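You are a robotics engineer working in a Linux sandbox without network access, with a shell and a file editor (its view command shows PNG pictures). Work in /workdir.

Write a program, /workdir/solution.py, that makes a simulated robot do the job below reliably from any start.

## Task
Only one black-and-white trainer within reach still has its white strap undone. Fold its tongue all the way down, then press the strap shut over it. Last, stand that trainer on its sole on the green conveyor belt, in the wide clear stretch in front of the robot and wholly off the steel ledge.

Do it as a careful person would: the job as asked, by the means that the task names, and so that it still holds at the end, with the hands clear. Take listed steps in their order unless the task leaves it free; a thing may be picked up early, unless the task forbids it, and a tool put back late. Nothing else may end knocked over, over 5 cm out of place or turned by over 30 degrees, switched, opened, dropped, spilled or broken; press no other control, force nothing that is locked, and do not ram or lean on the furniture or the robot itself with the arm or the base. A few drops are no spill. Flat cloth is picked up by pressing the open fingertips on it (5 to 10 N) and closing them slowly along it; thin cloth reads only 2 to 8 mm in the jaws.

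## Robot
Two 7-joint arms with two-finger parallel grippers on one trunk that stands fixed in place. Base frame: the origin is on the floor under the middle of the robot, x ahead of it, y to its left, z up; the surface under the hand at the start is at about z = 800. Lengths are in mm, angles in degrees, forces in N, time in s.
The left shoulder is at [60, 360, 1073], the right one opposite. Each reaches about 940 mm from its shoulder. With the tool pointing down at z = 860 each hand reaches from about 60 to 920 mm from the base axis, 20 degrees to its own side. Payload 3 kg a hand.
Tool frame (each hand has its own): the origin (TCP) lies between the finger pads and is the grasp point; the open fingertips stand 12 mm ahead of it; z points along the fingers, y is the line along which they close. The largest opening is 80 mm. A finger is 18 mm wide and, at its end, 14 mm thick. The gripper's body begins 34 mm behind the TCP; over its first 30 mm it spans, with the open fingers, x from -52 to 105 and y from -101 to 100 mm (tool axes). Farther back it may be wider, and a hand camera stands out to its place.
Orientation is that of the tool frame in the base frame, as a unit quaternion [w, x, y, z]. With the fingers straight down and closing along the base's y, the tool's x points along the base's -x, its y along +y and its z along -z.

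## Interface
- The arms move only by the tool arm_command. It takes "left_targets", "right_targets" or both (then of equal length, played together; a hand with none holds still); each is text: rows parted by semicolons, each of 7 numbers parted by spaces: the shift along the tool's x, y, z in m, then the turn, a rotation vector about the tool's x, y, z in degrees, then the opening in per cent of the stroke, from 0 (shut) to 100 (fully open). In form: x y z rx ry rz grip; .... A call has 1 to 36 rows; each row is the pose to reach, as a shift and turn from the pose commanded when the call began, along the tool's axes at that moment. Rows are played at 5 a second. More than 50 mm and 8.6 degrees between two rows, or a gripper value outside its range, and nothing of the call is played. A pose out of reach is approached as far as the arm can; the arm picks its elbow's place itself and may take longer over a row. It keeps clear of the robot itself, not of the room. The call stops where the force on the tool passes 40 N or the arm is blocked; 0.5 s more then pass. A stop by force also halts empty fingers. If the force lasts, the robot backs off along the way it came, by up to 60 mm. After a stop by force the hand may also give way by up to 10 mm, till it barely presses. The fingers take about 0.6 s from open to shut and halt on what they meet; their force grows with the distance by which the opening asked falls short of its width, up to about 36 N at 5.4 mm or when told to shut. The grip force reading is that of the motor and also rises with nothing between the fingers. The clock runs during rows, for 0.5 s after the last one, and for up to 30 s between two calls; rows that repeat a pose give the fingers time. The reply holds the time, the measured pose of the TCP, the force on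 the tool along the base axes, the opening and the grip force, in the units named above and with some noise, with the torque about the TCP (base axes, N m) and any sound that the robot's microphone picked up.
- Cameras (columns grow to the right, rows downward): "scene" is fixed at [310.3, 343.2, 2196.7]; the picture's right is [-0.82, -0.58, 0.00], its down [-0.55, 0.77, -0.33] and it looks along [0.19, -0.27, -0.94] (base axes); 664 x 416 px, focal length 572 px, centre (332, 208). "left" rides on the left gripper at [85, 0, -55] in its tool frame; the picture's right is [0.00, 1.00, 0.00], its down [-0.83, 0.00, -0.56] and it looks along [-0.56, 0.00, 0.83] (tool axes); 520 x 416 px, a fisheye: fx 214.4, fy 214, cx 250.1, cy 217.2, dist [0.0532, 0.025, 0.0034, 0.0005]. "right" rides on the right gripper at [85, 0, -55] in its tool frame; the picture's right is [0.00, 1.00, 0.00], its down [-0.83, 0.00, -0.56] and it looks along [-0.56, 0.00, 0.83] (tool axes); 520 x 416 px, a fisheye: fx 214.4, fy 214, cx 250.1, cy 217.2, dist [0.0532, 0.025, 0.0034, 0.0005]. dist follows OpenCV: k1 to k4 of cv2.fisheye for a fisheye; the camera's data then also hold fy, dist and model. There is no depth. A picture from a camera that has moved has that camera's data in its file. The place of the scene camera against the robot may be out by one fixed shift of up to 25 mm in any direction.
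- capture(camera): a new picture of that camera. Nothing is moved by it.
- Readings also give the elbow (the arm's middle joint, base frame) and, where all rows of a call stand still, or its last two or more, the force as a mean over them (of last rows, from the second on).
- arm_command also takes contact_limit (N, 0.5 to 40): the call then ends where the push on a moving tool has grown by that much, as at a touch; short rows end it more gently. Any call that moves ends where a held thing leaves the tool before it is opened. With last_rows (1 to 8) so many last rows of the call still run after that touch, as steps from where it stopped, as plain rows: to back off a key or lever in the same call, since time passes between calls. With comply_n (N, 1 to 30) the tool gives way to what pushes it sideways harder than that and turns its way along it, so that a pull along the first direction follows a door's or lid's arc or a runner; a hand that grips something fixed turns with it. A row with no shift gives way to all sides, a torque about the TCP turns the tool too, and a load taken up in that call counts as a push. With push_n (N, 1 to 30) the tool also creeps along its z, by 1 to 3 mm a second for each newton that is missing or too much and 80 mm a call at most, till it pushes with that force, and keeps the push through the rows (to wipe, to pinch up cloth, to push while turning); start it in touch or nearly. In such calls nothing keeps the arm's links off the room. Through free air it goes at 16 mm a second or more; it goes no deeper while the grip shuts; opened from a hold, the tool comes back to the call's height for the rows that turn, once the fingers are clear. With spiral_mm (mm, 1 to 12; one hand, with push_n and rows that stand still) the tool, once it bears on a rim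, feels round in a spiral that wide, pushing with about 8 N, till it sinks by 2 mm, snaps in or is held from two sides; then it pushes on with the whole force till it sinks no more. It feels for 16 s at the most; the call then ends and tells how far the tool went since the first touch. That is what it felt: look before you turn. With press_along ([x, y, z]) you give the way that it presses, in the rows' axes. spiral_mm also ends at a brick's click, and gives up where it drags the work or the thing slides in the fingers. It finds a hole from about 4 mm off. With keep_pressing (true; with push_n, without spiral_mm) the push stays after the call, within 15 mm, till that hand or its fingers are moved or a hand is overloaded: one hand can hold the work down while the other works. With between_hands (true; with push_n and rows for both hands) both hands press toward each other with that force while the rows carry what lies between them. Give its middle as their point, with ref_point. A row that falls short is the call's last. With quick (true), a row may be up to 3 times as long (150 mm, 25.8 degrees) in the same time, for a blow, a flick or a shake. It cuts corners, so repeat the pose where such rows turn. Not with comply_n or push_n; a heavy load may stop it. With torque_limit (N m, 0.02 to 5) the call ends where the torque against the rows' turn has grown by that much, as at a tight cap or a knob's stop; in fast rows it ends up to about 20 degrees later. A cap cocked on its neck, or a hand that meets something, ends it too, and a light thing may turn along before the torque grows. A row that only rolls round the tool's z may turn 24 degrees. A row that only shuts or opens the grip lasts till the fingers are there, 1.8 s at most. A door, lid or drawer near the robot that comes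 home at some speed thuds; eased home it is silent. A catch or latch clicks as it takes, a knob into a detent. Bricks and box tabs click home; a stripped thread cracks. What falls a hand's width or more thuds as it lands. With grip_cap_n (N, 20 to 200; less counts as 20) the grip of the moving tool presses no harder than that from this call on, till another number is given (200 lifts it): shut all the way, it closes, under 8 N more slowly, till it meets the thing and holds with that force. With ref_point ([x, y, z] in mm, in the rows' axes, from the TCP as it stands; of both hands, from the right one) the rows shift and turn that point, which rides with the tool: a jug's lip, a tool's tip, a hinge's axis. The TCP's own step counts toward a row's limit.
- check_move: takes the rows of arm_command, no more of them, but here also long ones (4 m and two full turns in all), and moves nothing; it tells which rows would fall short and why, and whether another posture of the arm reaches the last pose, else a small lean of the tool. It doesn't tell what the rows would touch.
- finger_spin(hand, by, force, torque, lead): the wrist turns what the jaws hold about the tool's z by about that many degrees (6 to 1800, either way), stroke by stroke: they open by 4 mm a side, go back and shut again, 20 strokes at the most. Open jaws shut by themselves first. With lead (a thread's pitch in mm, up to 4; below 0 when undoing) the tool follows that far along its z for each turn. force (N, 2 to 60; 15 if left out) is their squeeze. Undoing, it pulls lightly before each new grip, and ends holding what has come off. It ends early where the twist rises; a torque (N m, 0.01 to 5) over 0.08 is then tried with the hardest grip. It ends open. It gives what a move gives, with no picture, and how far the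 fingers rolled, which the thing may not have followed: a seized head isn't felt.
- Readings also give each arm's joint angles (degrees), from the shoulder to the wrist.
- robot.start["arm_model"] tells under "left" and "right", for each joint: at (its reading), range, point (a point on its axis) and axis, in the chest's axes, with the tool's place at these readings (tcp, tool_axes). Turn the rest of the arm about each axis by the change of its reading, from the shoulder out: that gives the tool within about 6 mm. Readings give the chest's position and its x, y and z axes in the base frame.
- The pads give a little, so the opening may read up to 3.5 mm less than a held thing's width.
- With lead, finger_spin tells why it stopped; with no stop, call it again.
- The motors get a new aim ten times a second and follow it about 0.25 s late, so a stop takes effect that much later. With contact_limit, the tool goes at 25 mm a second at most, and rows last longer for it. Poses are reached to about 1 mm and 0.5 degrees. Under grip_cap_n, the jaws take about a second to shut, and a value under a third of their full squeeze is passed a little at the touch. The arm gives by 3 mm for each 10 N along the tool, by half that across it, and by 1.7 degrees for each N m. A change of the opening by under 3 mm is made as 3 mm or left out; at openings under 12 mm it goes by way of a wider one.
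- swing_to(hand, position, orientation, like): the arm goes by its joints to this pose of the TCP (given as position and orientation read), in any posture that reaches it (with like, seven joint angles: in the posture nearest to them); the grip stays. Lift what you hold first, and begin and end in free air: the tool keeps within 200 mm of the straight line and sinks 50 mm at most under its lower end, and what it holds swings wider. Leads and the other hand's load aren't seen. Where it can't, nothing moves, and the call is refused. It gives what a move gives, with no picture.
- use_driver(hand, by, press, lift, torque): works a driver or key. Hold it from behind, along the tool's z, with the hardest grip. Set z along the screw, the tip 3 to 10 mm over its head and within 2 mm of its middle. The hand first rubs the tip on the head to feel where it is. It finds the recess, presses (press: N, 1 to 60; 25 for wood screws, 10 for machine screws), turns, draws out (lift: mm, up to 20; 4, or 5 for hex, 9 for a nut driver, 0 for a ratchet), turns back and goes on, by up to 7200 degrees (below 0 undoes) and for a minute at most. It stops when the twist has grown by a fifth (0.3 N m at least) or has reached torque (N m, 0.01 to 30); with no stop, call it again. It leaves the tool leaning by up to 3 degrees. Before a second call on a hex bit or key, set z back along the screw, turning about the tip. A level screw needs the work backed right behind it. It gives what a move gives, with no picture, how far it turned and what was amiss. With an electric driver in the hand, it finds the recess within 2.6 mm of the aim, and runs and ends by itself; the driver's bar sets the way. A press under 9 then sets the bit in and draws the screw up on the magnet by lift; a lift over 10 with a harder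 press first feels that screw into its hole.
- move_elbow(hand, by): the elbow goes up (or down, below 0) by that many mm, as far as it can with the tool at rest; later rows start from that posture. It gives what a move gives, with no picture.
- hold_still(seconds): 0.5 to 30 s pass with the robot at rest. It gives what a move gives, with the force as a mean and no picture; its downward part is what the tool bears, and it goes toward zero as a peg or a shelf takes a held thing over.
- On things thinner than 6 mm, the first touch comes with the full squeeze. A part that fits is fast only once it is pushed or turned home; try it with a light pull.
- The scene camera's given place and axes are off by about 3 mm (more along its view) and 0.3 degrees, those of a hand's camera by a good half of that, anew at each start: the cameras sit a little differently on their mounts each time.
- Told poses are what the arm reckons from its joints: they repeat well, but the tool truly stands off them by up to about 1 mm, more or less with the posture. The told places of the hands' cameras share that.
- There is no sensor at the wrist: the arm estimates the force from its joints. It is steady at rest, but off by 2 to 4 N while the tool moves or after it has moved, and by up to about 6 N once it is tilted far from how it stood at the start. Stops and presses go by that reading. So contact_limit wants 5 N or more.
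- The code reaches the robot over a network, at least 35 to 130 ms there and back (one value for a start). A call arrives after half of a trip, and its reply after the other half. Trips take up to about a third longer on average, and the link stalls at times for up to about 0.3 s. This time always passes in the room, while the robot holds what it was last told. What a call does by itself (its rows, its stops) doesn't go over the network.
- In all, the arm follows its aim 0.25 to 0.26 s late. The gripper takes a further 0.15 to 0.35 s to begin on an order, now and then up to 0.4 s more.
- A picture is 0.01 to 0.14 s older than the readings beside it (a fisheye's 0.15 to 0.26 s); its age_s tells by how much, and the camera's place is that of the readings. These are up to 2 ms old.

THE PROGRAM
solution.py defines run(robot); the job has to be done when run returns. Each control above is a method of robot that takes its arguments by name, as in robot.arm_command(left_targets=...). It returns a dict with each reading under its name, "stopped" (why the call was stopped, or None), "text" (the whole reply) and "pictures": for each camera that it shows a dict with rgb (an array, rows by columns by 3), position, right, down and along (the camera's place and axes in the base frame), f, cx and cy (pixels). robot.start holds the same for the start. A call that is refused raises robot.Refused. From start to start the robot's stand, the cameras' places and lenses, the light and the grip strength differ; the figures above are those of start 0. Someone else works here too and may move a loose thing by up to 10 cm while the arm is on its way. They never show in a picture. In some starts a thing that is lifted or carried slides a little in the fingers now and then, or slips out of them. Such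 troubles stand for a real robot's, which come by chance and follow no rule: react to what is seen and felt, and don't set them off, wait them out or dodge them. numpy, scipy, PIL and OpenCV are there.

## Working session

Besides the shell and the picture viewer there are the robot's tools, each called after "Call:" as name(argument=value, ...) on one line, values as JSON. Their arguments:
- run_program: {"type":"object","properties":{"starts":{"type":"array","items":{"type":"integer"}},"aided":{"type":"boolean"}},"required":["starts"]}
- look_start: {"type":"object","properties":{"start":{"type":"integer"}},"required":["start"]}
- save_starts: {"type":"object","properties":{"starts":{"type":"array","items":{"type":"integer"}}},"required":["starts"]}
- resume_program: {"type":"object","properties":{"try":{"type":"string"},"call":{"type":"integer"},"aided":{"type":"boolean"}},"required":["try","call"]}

Start 0 reads:
clock: 0.0
left_position: [606.4, 341.1, 1083.2]
left_orientation: [0.0, 0.0, 1.0, 0.0]
left_contact_force: [0.0, 0.0, 0.0]
left_torque: [0.0, 0.0, 0.0]
left_opening: 79.9
left_grasp_force: 0.1
left_joint angles: [2.1, -0.7, -0.1, 117.5, 0.0, 63.2, 2.0]
left_elbow: [139.0, 356.8, 1389.9]
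right_position: [513.6, -120.2, 1132.1]
right_orientation: [0.0, 0.0, 1.0, 0.0]
right_contact_force: [0.0, 0.0, 0.0]
right_torque: [0.0, 0.0, 0.0]
right_opening: 79.9
right_grasp_force: 0.0
right_joint angles: [21.9, -8.2, 5.7, 118.9, 0.9, 69.3, 27.2]
right_elbow: [90.0, -339.1, 1397.9]
chest position: [0.0, 0.0, 1073.2]
chest axes: [[1.0, 0.0, 0.0], [0.0, 1.0, 0.0], [0.0, 0.0, 1.0]]
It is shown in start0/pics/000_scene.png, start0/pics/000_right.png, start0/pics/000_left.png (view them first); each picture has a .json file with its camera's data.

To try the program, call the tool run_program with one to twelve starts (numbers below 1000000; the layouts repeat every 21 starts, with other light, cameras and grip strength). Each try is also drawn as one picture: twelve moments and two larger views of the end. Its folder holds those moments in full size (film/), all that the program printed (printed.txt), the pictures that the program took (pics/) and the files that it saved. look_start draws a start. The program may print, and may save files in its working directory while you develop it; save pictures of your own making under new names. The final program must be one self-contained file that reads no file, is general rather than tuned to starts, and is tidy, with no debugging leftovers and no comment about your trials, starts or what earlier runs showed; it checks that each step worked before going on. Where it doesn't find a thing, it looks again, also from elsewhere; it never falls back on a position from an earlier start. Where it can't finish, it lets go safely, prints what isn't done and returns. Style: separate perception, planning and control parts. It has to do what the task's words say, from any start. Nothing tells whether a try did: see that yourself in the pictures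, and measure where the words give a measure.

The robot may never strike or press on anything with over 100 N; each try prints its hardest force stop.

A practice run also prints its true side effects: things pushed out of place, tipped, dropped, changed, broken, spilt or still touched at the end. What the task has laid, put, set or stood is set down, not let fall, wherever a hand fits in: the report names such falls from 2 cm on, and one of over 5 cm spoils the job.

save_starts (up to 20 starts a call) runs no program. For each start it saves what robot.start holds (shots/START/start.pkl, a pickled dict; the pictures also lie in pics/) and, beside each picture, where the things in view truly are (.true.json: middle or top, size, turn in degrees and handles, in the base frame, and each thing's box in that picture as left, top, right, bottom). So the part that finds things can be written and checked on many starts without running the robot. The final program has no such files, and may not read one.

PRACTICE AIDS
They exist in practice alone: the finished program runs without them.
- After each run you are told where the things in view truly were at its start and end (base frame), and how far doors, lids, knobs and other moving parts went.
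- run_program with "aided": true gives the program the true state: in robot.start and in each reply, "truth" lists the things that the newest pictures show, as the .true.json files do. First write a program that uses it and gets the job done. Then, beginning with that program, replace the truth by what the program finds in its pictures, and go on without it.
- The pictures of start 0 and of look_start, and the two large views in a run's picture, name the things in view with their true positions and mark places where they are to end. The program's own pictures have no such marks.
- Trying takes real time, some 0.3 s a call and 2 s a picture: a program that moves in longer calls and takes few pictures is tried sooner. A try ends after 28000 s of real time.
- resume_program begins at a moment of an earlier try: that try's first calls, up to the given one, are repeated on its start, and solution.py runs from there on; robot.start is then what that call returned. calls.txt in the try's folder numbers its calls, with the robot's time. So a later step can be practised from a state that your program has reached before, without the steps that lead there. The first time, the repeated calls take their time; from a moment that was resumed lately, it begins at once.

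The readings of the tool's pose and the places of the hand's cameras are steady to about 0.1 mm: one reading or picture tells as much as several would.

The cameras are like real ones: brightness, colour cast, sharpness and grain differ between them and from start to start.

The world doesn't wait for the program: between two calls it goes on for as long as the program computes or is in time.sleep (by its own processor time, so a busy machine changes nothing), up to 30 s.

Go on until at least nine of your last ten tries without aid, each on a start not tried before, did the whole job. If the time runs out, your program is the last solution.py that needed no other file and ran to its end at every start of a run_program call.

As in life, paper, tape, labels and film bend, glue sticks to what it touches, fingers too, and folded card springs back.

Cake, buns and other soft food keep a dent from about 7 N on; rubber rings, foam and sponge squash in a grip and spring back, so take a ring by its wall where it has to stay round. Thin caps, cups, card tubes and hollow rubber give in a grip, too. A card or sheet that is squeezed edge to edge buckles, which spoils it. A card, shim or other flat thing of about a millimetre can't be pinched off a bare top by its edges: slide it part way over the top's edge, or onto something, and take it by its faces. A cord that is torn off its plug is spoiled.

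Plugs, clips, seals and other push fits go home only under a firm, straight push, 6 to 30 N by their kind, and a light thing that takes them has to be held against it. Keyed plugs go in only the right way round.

```bash
cd /workdir; ls -laR . | head -50; cat start0/pics/*.json; nproc; free -g; python3 -c "import cv2, scipy, numpy; print(cv2.__version__, scipy.__version__, numpy.__version__)"; pip list 2>/dev/null
```

```text
.:
total 16
drwxr-xr-x  4 agent agent 4096 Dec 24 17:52 .
drwxr-xr-x 22 root  root  4096 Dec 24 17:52 ..
drwxr-xr-x  2 agent agent 4096 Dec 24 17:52 pics
drwxr-xr-x  3 agent agent 4096 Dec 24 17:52 start0

./pics:
total 8
drwxr-xr-x 2 agent agent 4096 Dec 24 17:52 .
drwxr-xr-x 4 agent agent 4096 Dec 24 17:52 ..

./start0:
total 12
drwxr-xr-x 3 agent agent 4096 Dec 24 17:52 .
drwxr-xr-x 4 agent agent 4096 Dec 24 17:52 ..
drwxr-xr-x 2 agent agent 4096 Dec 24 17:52 pics

./start0/pics:
total 1124
drwxr-xr-x 2 agent agent   4096 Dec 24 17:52 .
drwxr-xr-x 3 agent agent   4096 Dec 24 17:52 ..
-rw-r--r-- 1 agent agent    268 Jan  1  1970 000_left.json
-rw-r--r-- 1 agent agent 324940 Jan  1  1970 000_left.png
-rw-r--r-- 1 agent agent    269 Jan  1  1970 000_right.json
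-rw-r--r-- 1 agent agent 322235 Jan  1  1970 000_right.png
-rw-r--r-- 1 agent agent    197 Jan  1  1970 000_scene.json
-rw-r--r-- 1 agent agent 477602 Jan  1  1970 000_scene.png
{"position": [522.3, 341.8, 1138.6], "right": [-0.0001, 1.0, 0.0007], "down": [0.8273, -0.0003, 0.5617], "along": [0.5617, 0.0007, -0.8273], "f": 214.4, "cx": 250.1, "cy": 217.2, "fy": 214.0, "dist": [0.0532, 0.025, 0.0034, 0.0005], "model": "fisheye", "age_s": 0.197}{"position": [428.9, -120.5, 1188.1], "right": [-0.0004, 1.0, 0.0007], "down": [0.8273, -0.0001, 0.5617], "along": [0.5617, 0.0008, -0.8273], "f": 214.4, "cx": 250.1, "cy": 217.2, "fy": 214.0, "dist": [0.0532, 0.025, 0.0034, 0.0005], "model": "fisheye", "age_s": 0.205}{"position": [310.3, 343.2, 2196.7], "right": [-0.8152, -0.5791, 0.0], "down": [-0.5457, 0.7682, -0.3346], "along": [0.1938, -0.2728, -0.9423], "f": 571.5, "cx": 332.0, "cy": 208.0, "age_s": 0.065}2
               total        used        free      shared  buff/cache   available
Mem:               3           0           3           0           0           3
Swap:              0           0           0
4.12.0 1.16.1 2.3.5
```

View /workdir/start0/pics/000_scene.png

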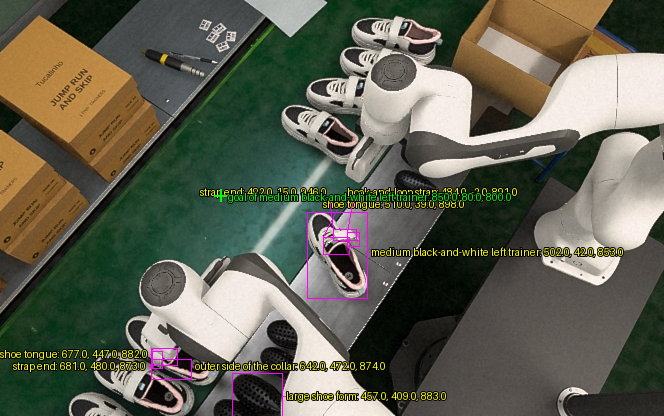

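View /workdir/start0/pics/000_right.png

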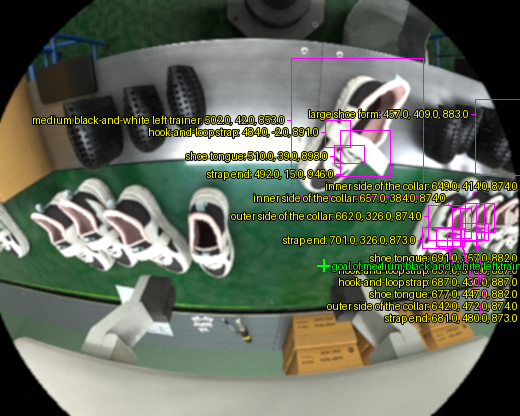

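View /workdir/start0/pics/000_left.png

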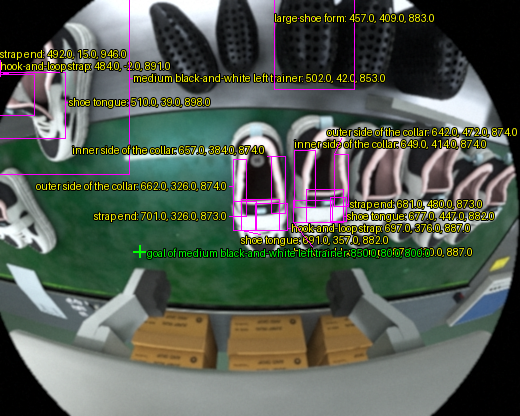

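Call:
save_starts(starts=[0,1,2,3,4,5,6,7,8,9,10,11,12,13,14,15,16,17,18,19])

```text
shots/0: start.pkl, pics/000_scene.true.json, pics/000_right.true.json, pics/000_left.true.json
shots/1: start.pkl, pics/000_scene.true.json, pics/000_right.true.json, pics/000_left.true.json
shots/2: start.pkl, pics/000_scene.true.json, pics/000_right.true.json, pics/000_left.true.json
shots/3: start.pkl, pics/000_scene.true.json, pics/000_right.true.json, pics/000_left.true.json
shots/4: start.pkl, pics/000_scene.true.json, pics/000_right.true.json, pics/000_left.true.json
shots/5: start.pkl, pics/000_scene.true.json, pics/000_right.true.json, pics/000_left.true.json
shots/6: start.pkl, pics/000_scene.true.json, pics/000_right.true.json, pics/000_left.true.json
shots/7: start.pkl, pics/000_scene.true.json, pics/000_right.true.json, pics/000_left.true.json
shots/8: start.pkl, pics/000_scene.true.json, pics/000_right.true.json, pics/000_left.true.json
shots/9: start.pkl, pics/000_scene.true.json, pics/000_right.true.json, pics/000_left.true.json
shots/10: start.pkl, pics/000_scene.true.json, pics/000_right.true.json, pics/000_left.true.json
shots/11: start.pkl, pics/000_scene.true.json, pics/000_right.true.json, pics/000_left.true.json
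shots/12: start.pkl, pics/000_scene.true.json, pics/000_right.true.json, pics/000_left.true.json
shots/13: start.pkl, pics/000_scene.true.json, pics/000_right.true.json, pics/000_left.true.json
shots/14: start.pkl, pics/000_scene.true.json, pics/000_right.true.json, pics/000_left.true.json
shots/15: start.pkl, pics/000_scene.true.json, pics/000_right.true.json, pics/000_left.true.json
shots/16: start.pkl, pics/000_scene.true.json, pics/000_right.true.json, pics/000_left.true.json
shots/17: start.pkl, pics/000_scene.true.json, pics/000_right.true.json, pics/000_left.true.json
shots/18: start.pkl, pics/000_scene.true.json, pics/000_right.true.json, pics/000_left.true.json
shots/19: start.pkl, pics/000_scene.true.json, pics/000_right.true.json, pics/000_left.true.json
```

```bash
cd /workdir; ls -R shots/0; cat shots/0/pics/000_scene.true.json; echo; cat shots/0/pics/000_left.true.json; echo; python3 -c "
import pickle
d=pickle.load(open('shots/0/start.pkl','rb'))
for k,v in d.items():
    if k=='pictures':
        for c,p in v.items(): print(c,{a:(b if a!='rgb' else b.shape) for a,b in p.items()})
    else: print(k,':',v)
"
```

```text
shots/0:
pics
start.pkl

shots/0/pics:
000_left.json
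000_left.png
000_left.true.json
000_right.json
000_right.png
000_right.true.json
000_scene.json
000_scene.png
000_scene.true.json
{"time_s": 0.0, "things": [{"name": "shoe tongue", "centre": [510.0, 39.0, 898.0], "handles": [[502.0, 42.0, 924.0]], "moves": "turns", "axis": [0.42, 0.91, 0.0], "pivot": [530.0, 29.0, 868.0], "now": 35.0, "shut_open": [0.0, 75.0], "box": [323, 237, 349, 254]}, {"name": "hook-and-loop strap", "centre": [484.0, -2.0, 891.0], "handles": [[485.0, 0.0, 911.0]], "moves": "turns", "axis": [0.91, -0.42, 0.0], "pivot": [488.0, 6.0, 862.0], "now": 60.0, "shut_open": [0.0, 88.0], "box": [347, 232, 359, 246]}, {"name": "medium black-and-white left trainer", "centre": [502.0, 42.0, 853.0], "size": [86.0, 238.0, 106.0], "yaw": -115.0, "tilt": 0, "foot_top_z": [800.0, 906.0], "box": [307, 212, 367, 298]}, {"name": "conveyor belt", "top": [850.0, 80.0, 800.0], "size": [400.0, 380.0], "yaw": -90.0}, {"name": "outer side of the collar", "centre": [662.0, 326.0, 874.0], "moves": "turns", "axis": [1.0, -0.02, -0.08], "pivot": [668.0, 322.0, 859.0], "now": -0.0, "shut_open": [0.0, 28.0]}, {"name": "shoe tongue", "centre": [691.0, 357.0, 882.0], "handles": [[668.0, 356.0, 899.0]], "moves": "turns", "axis": [-0.07, 1.0, 0.0], "pivot": [729.0, 360.0, 870.0], "now": -0.0, "shut_open": [0.0, 75.0]}, {"name": "inner side of the collar", "centre": [657.0, 384.0, 874.0], "moves": "turns", "axis": [-0.98, -0.16, 0.08], "pivot": [664.0, 389.0, 859.0], "now": -0.0, "shut_open": [0.0, 28.0]}, {"name": "hook-and-loop strap", "centre": [697.0, 376.0, 887.0], "handles": [[699.0, 358.0, 895.0]], "moves": "turns", "axis": [-1.0, -0.07, 0.0], "pivot": [696.0, 397.0, 864.0], "now": -0.0, "shut_open": [0.0, 88.0]}, {"name": "inner side of the collar", "centre": [649.0, 414.0, 874.0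], "moves": "turns", "axis": [1.0, 0.03, -0.08], "pivot": [656.0, 410.0, 859.0], "now": -0.0, "shut_open": [0.0, 28.0]}, {"name": "hook-and-loop strap", "centre": [687.0, 430.0, 887.0], "handles": [[685.0, 448.0, 895.0]], "moves": "turns", "axis": [0.99, 0.12, 0.0], "pivot": [690.0, 409.0, 864.0], "now": -0.0, "shut_open": [0.0, 88.0]}, {"name": "strap end", "centre": [492.0, 15.0, 946.0], "moves": "turns", "axis": [0.91, -0.42, 0.0], "pivot": [487.0, 4.0, 917.0], "now": 48.0, "shut_open": [0.0, 70.0], "box": [333, 229, 356, 240]}, {"name": "strap end", "centre": [701.0, 326.0, 873.0], "moves": "turns", "axis": [-1.0, -0.07, 0.0], "pivot": [700.0, 350.0, 894.0], "now": -0.0, "shut_open": [0.0, 70.0]}, {"name": "shoe tongue", "centre": [677.0, 447.0, 882.0], "handles": [[654.0, 444.0, 899.0]], "moves": "turns", "axis": [-0.12, 0.99, 0.0], "pivot": [714.0, 451.0, 870.0], "now": -0.0, "shut_open": [0.0, 75.0], "box": [151, 348, 177, 365]}, {"name": "outer side of the collar", "centre": [642.0, 472.0, 874.0], "moves": "turns", "axis": [-0.97, -0.21, 0.08], "pivot": [648.0, 477.0, 859.0], "now": -0.0, "shut_open": [0.0, 28.0], "box": [151, 359, 191, 379]}, {"name": "large shoe form", "centre": [457.0, 409.0, 883.0], "size": [64.0, 124.0, 43.0], "yaw": -86.0, "tilt": 0, "foot_top_z": [861.0, 904.0], "box": [232, 373, 282, 416]}, {"name": "strap end", "centre": [681.0, 480.0, 873.0], "moves": "turns", "axis": [0.99, 0.12, 0.0], "pivot": [684.0, 456.0, 894.0], "now": -0.0, "shut_open": [0.0, 70.0], "box": [152, 351, 162, 368]}]}
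{"time_s": 0.0, "things": [{"name": "shoe tongue", "centre": [510.0, 39.0, 898.0], "handles": [[502.0, 42.0, 924.0]], "moves": "turns", "axis": [0.42, 0.91, 0.0], "pivot": [530.0, 29.0, 868.0], "now": 35.0, "shut_open": [0.0, 75.0], "box": [-9, 72, 65, 138]}, {"name": "hook-and-loop strap", "centre": [484.0, -2.0, 891.0], "handles": [[485.0, 0.0, 911.0]], "moves": "turns", "axis": [0.91, -0.42, 0.0], "pivot": [488.0, 6.0, 862.0], "now": 60.0, "shut_open": [0.0, 88.0], "box": [-11, 74, 34, 115]}, {"name": "medium black-and-white left trainer", "centre": [502.0, 42.0, 853.0], "size": [86.0, 238.0, 106.0], "yaw": -115.0, "tilt": 0, "foot_top_z": [800.0, 906.0], "box": [-19, -25, 129, 174]}, {"name": "conveyor belt", "top": [850.0, 80.0, 800.0], "size": [400.0, 380.0], "yaw": -90.0}, {"name": "outer side of the collar", "centre": [662.0, 326.0, 874.0], "moves": "turns", "axis": [1.0, -0.02, -0.08], "pivot": [668.0, 322.0, 859.0], "now": -0.0, "shut_open": [0.0, 28.0], "box": [233, 159, 246, 216]}, {"name": "shoe tongue", "centre": [691.0, 357.0, 882.0], "handles": [[668.0, 356.0, 899.0]], "moves": "turns", "axis": [-0.07, 1.0, 0.0], "pivot": [729.0, 360.0, 870.0], "now": -0.0, "shut_open": [0.0, 75.0], "box": [241, 199, 279, 230]}, {"name": "inner side of the collar", "centre": [657.0, 384.0, 874.0], "moves": "turns", "axis": [-0.98, -0.16, 0.08], "pivot": [664.0, 389.0, 859.0], "now": -0.0, "shut_open": [0.0, 28.0], "box": [271, 156, 285, 213]}, {"name": "hook-and-loop strap", "centre": [697.0, 376.0, 887.0], "handles": [[699.0, 358.0, 895.0]], "moves": "turns", "axis": [-1.0, -0.07, 0.0], "pivot": [696.0, 397.0, 864.0], "now": -0.0, "shut_open": [0.0, 88.0], "box": [255, 203, 287, 230]}, {"name": "inner side of the collar", "centre": [649.0, 414.0, 874.0], "moves": "turns",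 "axis": [1.0, 0.03, -0.08], "pivot": [656.0, 410.0, 859.0], "now": -0.0, "shut_open": [0.0, 28.0], "box": [294, 150, 315, 207]}, {"name": "hook-and-loop strap", "centre": [687.0, 430.0, 887.0], "handles": [[685.0, 448.0, 895.0]], "moves": "turns", "axis": [0.99, 0.12, 0.0], "pivot": [690.0, 409.0, 864.0], "now": -0.0, "shut_open": [0.0, 88.0], "box": [293, 200, 332, 222]}, {"name": "strap end", "centre": [492.0, 15.0, 946.0], "moves": "turns", "axis": [0.91, -0.42, 0.0], "pivot": [487.0, 4.0, 917.0], "now": 48.0, "shut_open": [0.0, 70.0], "box": [-10, 93, -1, 112]}, {"name": "strap end", "centre": [701.0, 326.0, 873.0], "moves": "turns", "axis": [-1.0, -0.07, 0.0], "pivot": [700.0, 350.0, 894.0], "now": -0.0, "shut_open": [0.0, 70.0], "box": [233, 201, 256, 230]}, {"name": "shoe tongue", "centre": [677.0, 447.0, 882.0], "handles": [[654.0, 444.0, 899.0]], "moves": "turns", "axis": [-0.12, 0.99, 0.0], "pivot": [714.0, 451.0, 870.0], "now": -0.0, "shut_open": [0.0, 75.0], "box": [306, 189, 343, 222]}, {"name": "outer side of the collar", "centre": [642.0, 472.0, 874.0], "moves": "turns", "axis": [-0.97, -0.21, 0.08], "pivot": [648.0, 477.0, 859.0], "now": -0.0, "shut_open": [0.0, 28.0], "box": [334, 154, 348, 206]}, {"name": "large shoe form", "centre": [457.0, 409.0, 883.0], "size": [64.0, 124.0, 43.0], "yaw": -86.0, "tilt": 0, "foot_top_z": [861.0, 904.0], "box": [274, -47, 354, 89]}, {"name": "strap end", "centre": [681.0, 480.0, 873.0], "moves": "turns", "axis": [0.99, 0.12, 0.0], "pivot": [684.0, 456.0, 894.0], "now": -0.0, "shut_open": [0.0, 70.0], "box": [330, 197, 346, 221]}]}
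stopped : None
text : clock: 0.0
left_position: [606.4, 341.1, 1083.2]
left_orientation: [0.0, 0.0, 1.0, 0.0]
left_contact_force: [0.0, 0.0, 0.0]
left_torque: [0.0, 0.0, 0.0]
left_opening: 79.9
left_grasp_force: 0.1
left_joint angles: [2.1, -0.7, -0.1, 117.5, 0.0, 63.2, 2.0]
left_elbow: [139.0, 356.8, 1389.9]
right_position: [513.6, -120.2, 1132.1]
right_orientation: [0.0, 0.0, 1.0, 0.0]
right_contact_force: [0.0, 0.0, 0.0]
right_torque: [0.0, 0.0, 0.0]
right_opening: 79.9
right_grasp_force: 0.0
right_joint angles: [21.9, -8.2, 5.7, 118.9, 0.9, 69.3, 27.2]
right_elbow: [90.0, -339.1, 1397.9]
chest position: [0.0, 0.0, 1073.2]
chest axes: [[1.0, 0.0, 0.0], [0.0, 1.0, 0.0], [0.0, 0.0, 1.0]]
clock : 0.0
left_position : [606.4, 341.1, 1083.2]
left_orientation : [0.0, 0.0, 1.0, 0.0]
left_contact_force : [0.0, 0.0, 0.0]
left_torque : [0.0, 0.0, 0.0]
left_opening : 79.9
left_grasp_force : 0.1
left_joint angles : [2.1, -0.7, -0.1, 117.5, 0.0, 63.2, 2.0]
left_elbow : [139.0, 356.8, 1389.9]
right_position : [513.6, -120.2, 1132.1]
right_orientation : [0.0, 0.0, 1.0, 0.0]
right_contact_force : [0.0, 0.0, 0.0]
right_torque : [0.0, 0.0, 0.0]
right_opening : 79.9
right_grasp_force : 0.0
right_joint angles : [21.9, -8.2, 5.7, 118.9, 0.9, 69.3, 27.2]
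right_elbow : [90.0, -339.1, 1397.9]
chest position : [0.0, 0.0, 1073.2]
chest axes : [[1.0, 0.0, 0.0], [0.0, 1.0, 0.0], [0.0, 0.0, 1.0]]
scene {'position': array([ 310.3,  343.2, 2196.7]), 'right': array([-0.8152, -0.5791,  0.    ]), 'down': array([-0.5457,  0.7682, -0.3346]), 'along': array([ 0.1938, -0.2728, -0.9423]), 'f': 571.5, 'cx': 332.0, 'cy': 208.0, 'age_s': 0.065, 'rgb': (416, 664, 3)}
right {'position': array([ 428.9, -120.5, 1188.1]), 'right': array([-4.e-04,  1.e+00,  7.e-04]), 'down': array([ 8.273e-01, -1.000e-04,  5.617e-01]), 'along': array([ 5.617e-01,  8.000e-04, -8.273e-01]), 'f': 214.4, 'cx': 250.1, 'cy': 217.2, 'fy': 214.0, 'dist': array([0.0532, 0.025 , 0.0034, 0.0005]), 'model': 'fisheye', 'age_s': 0.205, 'rgb': (416, 520, 3)}
left {'position': array([ 522.3,  341.8, 1138.6]), 'right': array([-1.e-04,  1.e+00,  7.e-04]), 'down': array([ 8.273e-01, -3.000e-04,  5.617e-01]), 'along': array([ 5.617e-01,  7.000e-04, -8.273e-01]), 'f': 214.4, 'cx': 250.1, 'cy': 217.2, 'fy': 214.0, 'dist': array([0.0532, 0.025 , 0.0034, 0.0005]), 'model': 'fisheye', 'age_s': 0.197, 'rgb': (416, 520, 3)}
arm_model : {'left': {'at': [2.07, -0.67, -0.08, 117.51, -0.01, 63.17, 2.0], 'range': [[-164.0, 164.0], [-99.0, 99.0], [-164.0, 164.0], [6.0, 174.0], [-164.0, 164.0], [-33.0, 179.0], [-209.0, 119.0]], 'point': [[60.0, 360.0, 0.0], [60.0, 360.0, 0.0], [56.3, 360.1, 316.0], [138.8, 357.3, 316.9], [518.4, 344.1, 217.2], [518.4, 344.1, 217.2], [606.3, 341.0, 110.1]], 'axis': [[0.0, 0.0, -1.0], [0.0361, 0.9993, 0.0], [0.0117, -0.0004, -0.9999], [0.0348, 0.9994, 0.0], [-0.8917, 0.031, 0.4516], [0.0349, 0.9994, 0.0002], [0.0002, -0.0002, 1.0]], 'slides': [False, False, False, False, False, False, False], 'tcp': [606.3, 341.0, 10.1], 'tool_axes': [[-1.0, 0.0, 0.0002], [0.0, 1.0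, 0.0002], [-0.0002, 0.0002, -1.0]]}, 'right': {'at': [21.91, -8.24, 5.66, 118.89, 0.87, 69.31, 27.19], 'range': [[-164.0, 164.0], [-99.0, 99.0], [-164.0, 164.0], [6.0, 174.0], [-164.0, 164.0], [-33.0, 179.0], [-209.0, 119.0]], 'point': [[60.0, -360.0, 0.0], [60.0, -360.0, 0.0], [18.0, -376.9, 312.7], [90.3, -339.0, 324.5], [435.2, -160.4, 266.0], [435.2, -160.4, 266.0], [513.5, -120.2, 159.0]], 'axis': [[0.0, 0.0, 1.0], [-0.3731, 0.9278, 0.0], [-0.133, -0.0535, 0.9897], [-0.4618, 0.8869, -0.0141], [0.8321, 0.4276, -0.3532], [-0.457, 0.8894, 0.0001], [0.0, 0.0001, -1.0]], 'slides': [False, False, False, False, False, False, False], 'tcp': [513.5, -120.2, 59.0], 'tool_axes': [[-1.0, -0.0002, 0.0], [-0.0002, 1.0, 0.0001], [0.0, 0.0001, -1.0]]}}
```

Call:
save_starts(starts=[20,21,22,23,24,25,26,27,28,29,30,31,32,33,34,35,36,37,38,39])

```text
shots/20: start.pkl, pics/000_scene.true.json, pics/000_right.true.json, pics/000_left.true.json
shots/21: start.pkl, pics/000_scene.true.json, pics/000_right.true.json, pics/000_left.true.json
shots/22: start.pkl, pics/000_scene.true.json, pics/000_right.true.json, pics/000_left.true.json
shots/23: start.pkl, pics/000_scene.true.json, pics/000_right.true.json, pics/000_left.true.json
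shots/24: start.pkl, pics/000_scene.true.json, pics/000_right.true.json, pics/000_left.true.json
shots/25: start.pkl, pics/000_scene.true.json, pics/000_right.true.json, pics/000_left.true.json
shots/26: start.pkl, pics/000_scene.true.json, pics/000_right.true.json, pics/000_left.true.json
shots/27: start.pkl, pics/000_scene.true.json, pics/000_right.true.json, pics/000_left.true.json
shots/28: start.pkl, pics/000_scene.true.json, pics/000_right.true.json, pics/000_left.true.json
shots/29: start.pkl, pics/000_scene.true.json, pics/000_right.true.json, pics/000_left.true.json
shots/30: start.pkl, pics/000_scene.true.json, pics/000_right.true.json, pics/000_left.true.json
shots/31: start.pkl, pics/000_scene.true.json, pics/000_right.true.json, pics/000_left.true.json
shots/32: start.pkl, pics/000_scene.true.json, pics/000_right.true.json, pics/000_left.true.json
shots/33: start.pkl, pics/000_scene.true.json, pics/000_right.true.json, pics/000_left.true.json
shots/34: start.pkl, pics/000_scene.true.json, pics/000_right.true.json, pics/000_left.true.json
shots/35: start.pkl, pics/000_scene.true.json, pics/000_right.true.json, pics/000_left.true.json
shots/36: start.pkl, pics/000_scene.true.json, pics/000_right.true.json, pics/000_left.true.json
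shots/37: start.pkl, pics/000_scene.true.json, pics/000_right.true.json, pics/000_left.true.json
shots/38: start.pkl, pics/000_scene.true.json, pics/000_right.true.json, pics/000_left.true.json
shots/39: start.pkl, pics/000_scene.true.json, pics/000_right.true.json, pics/000_left.true.json
```

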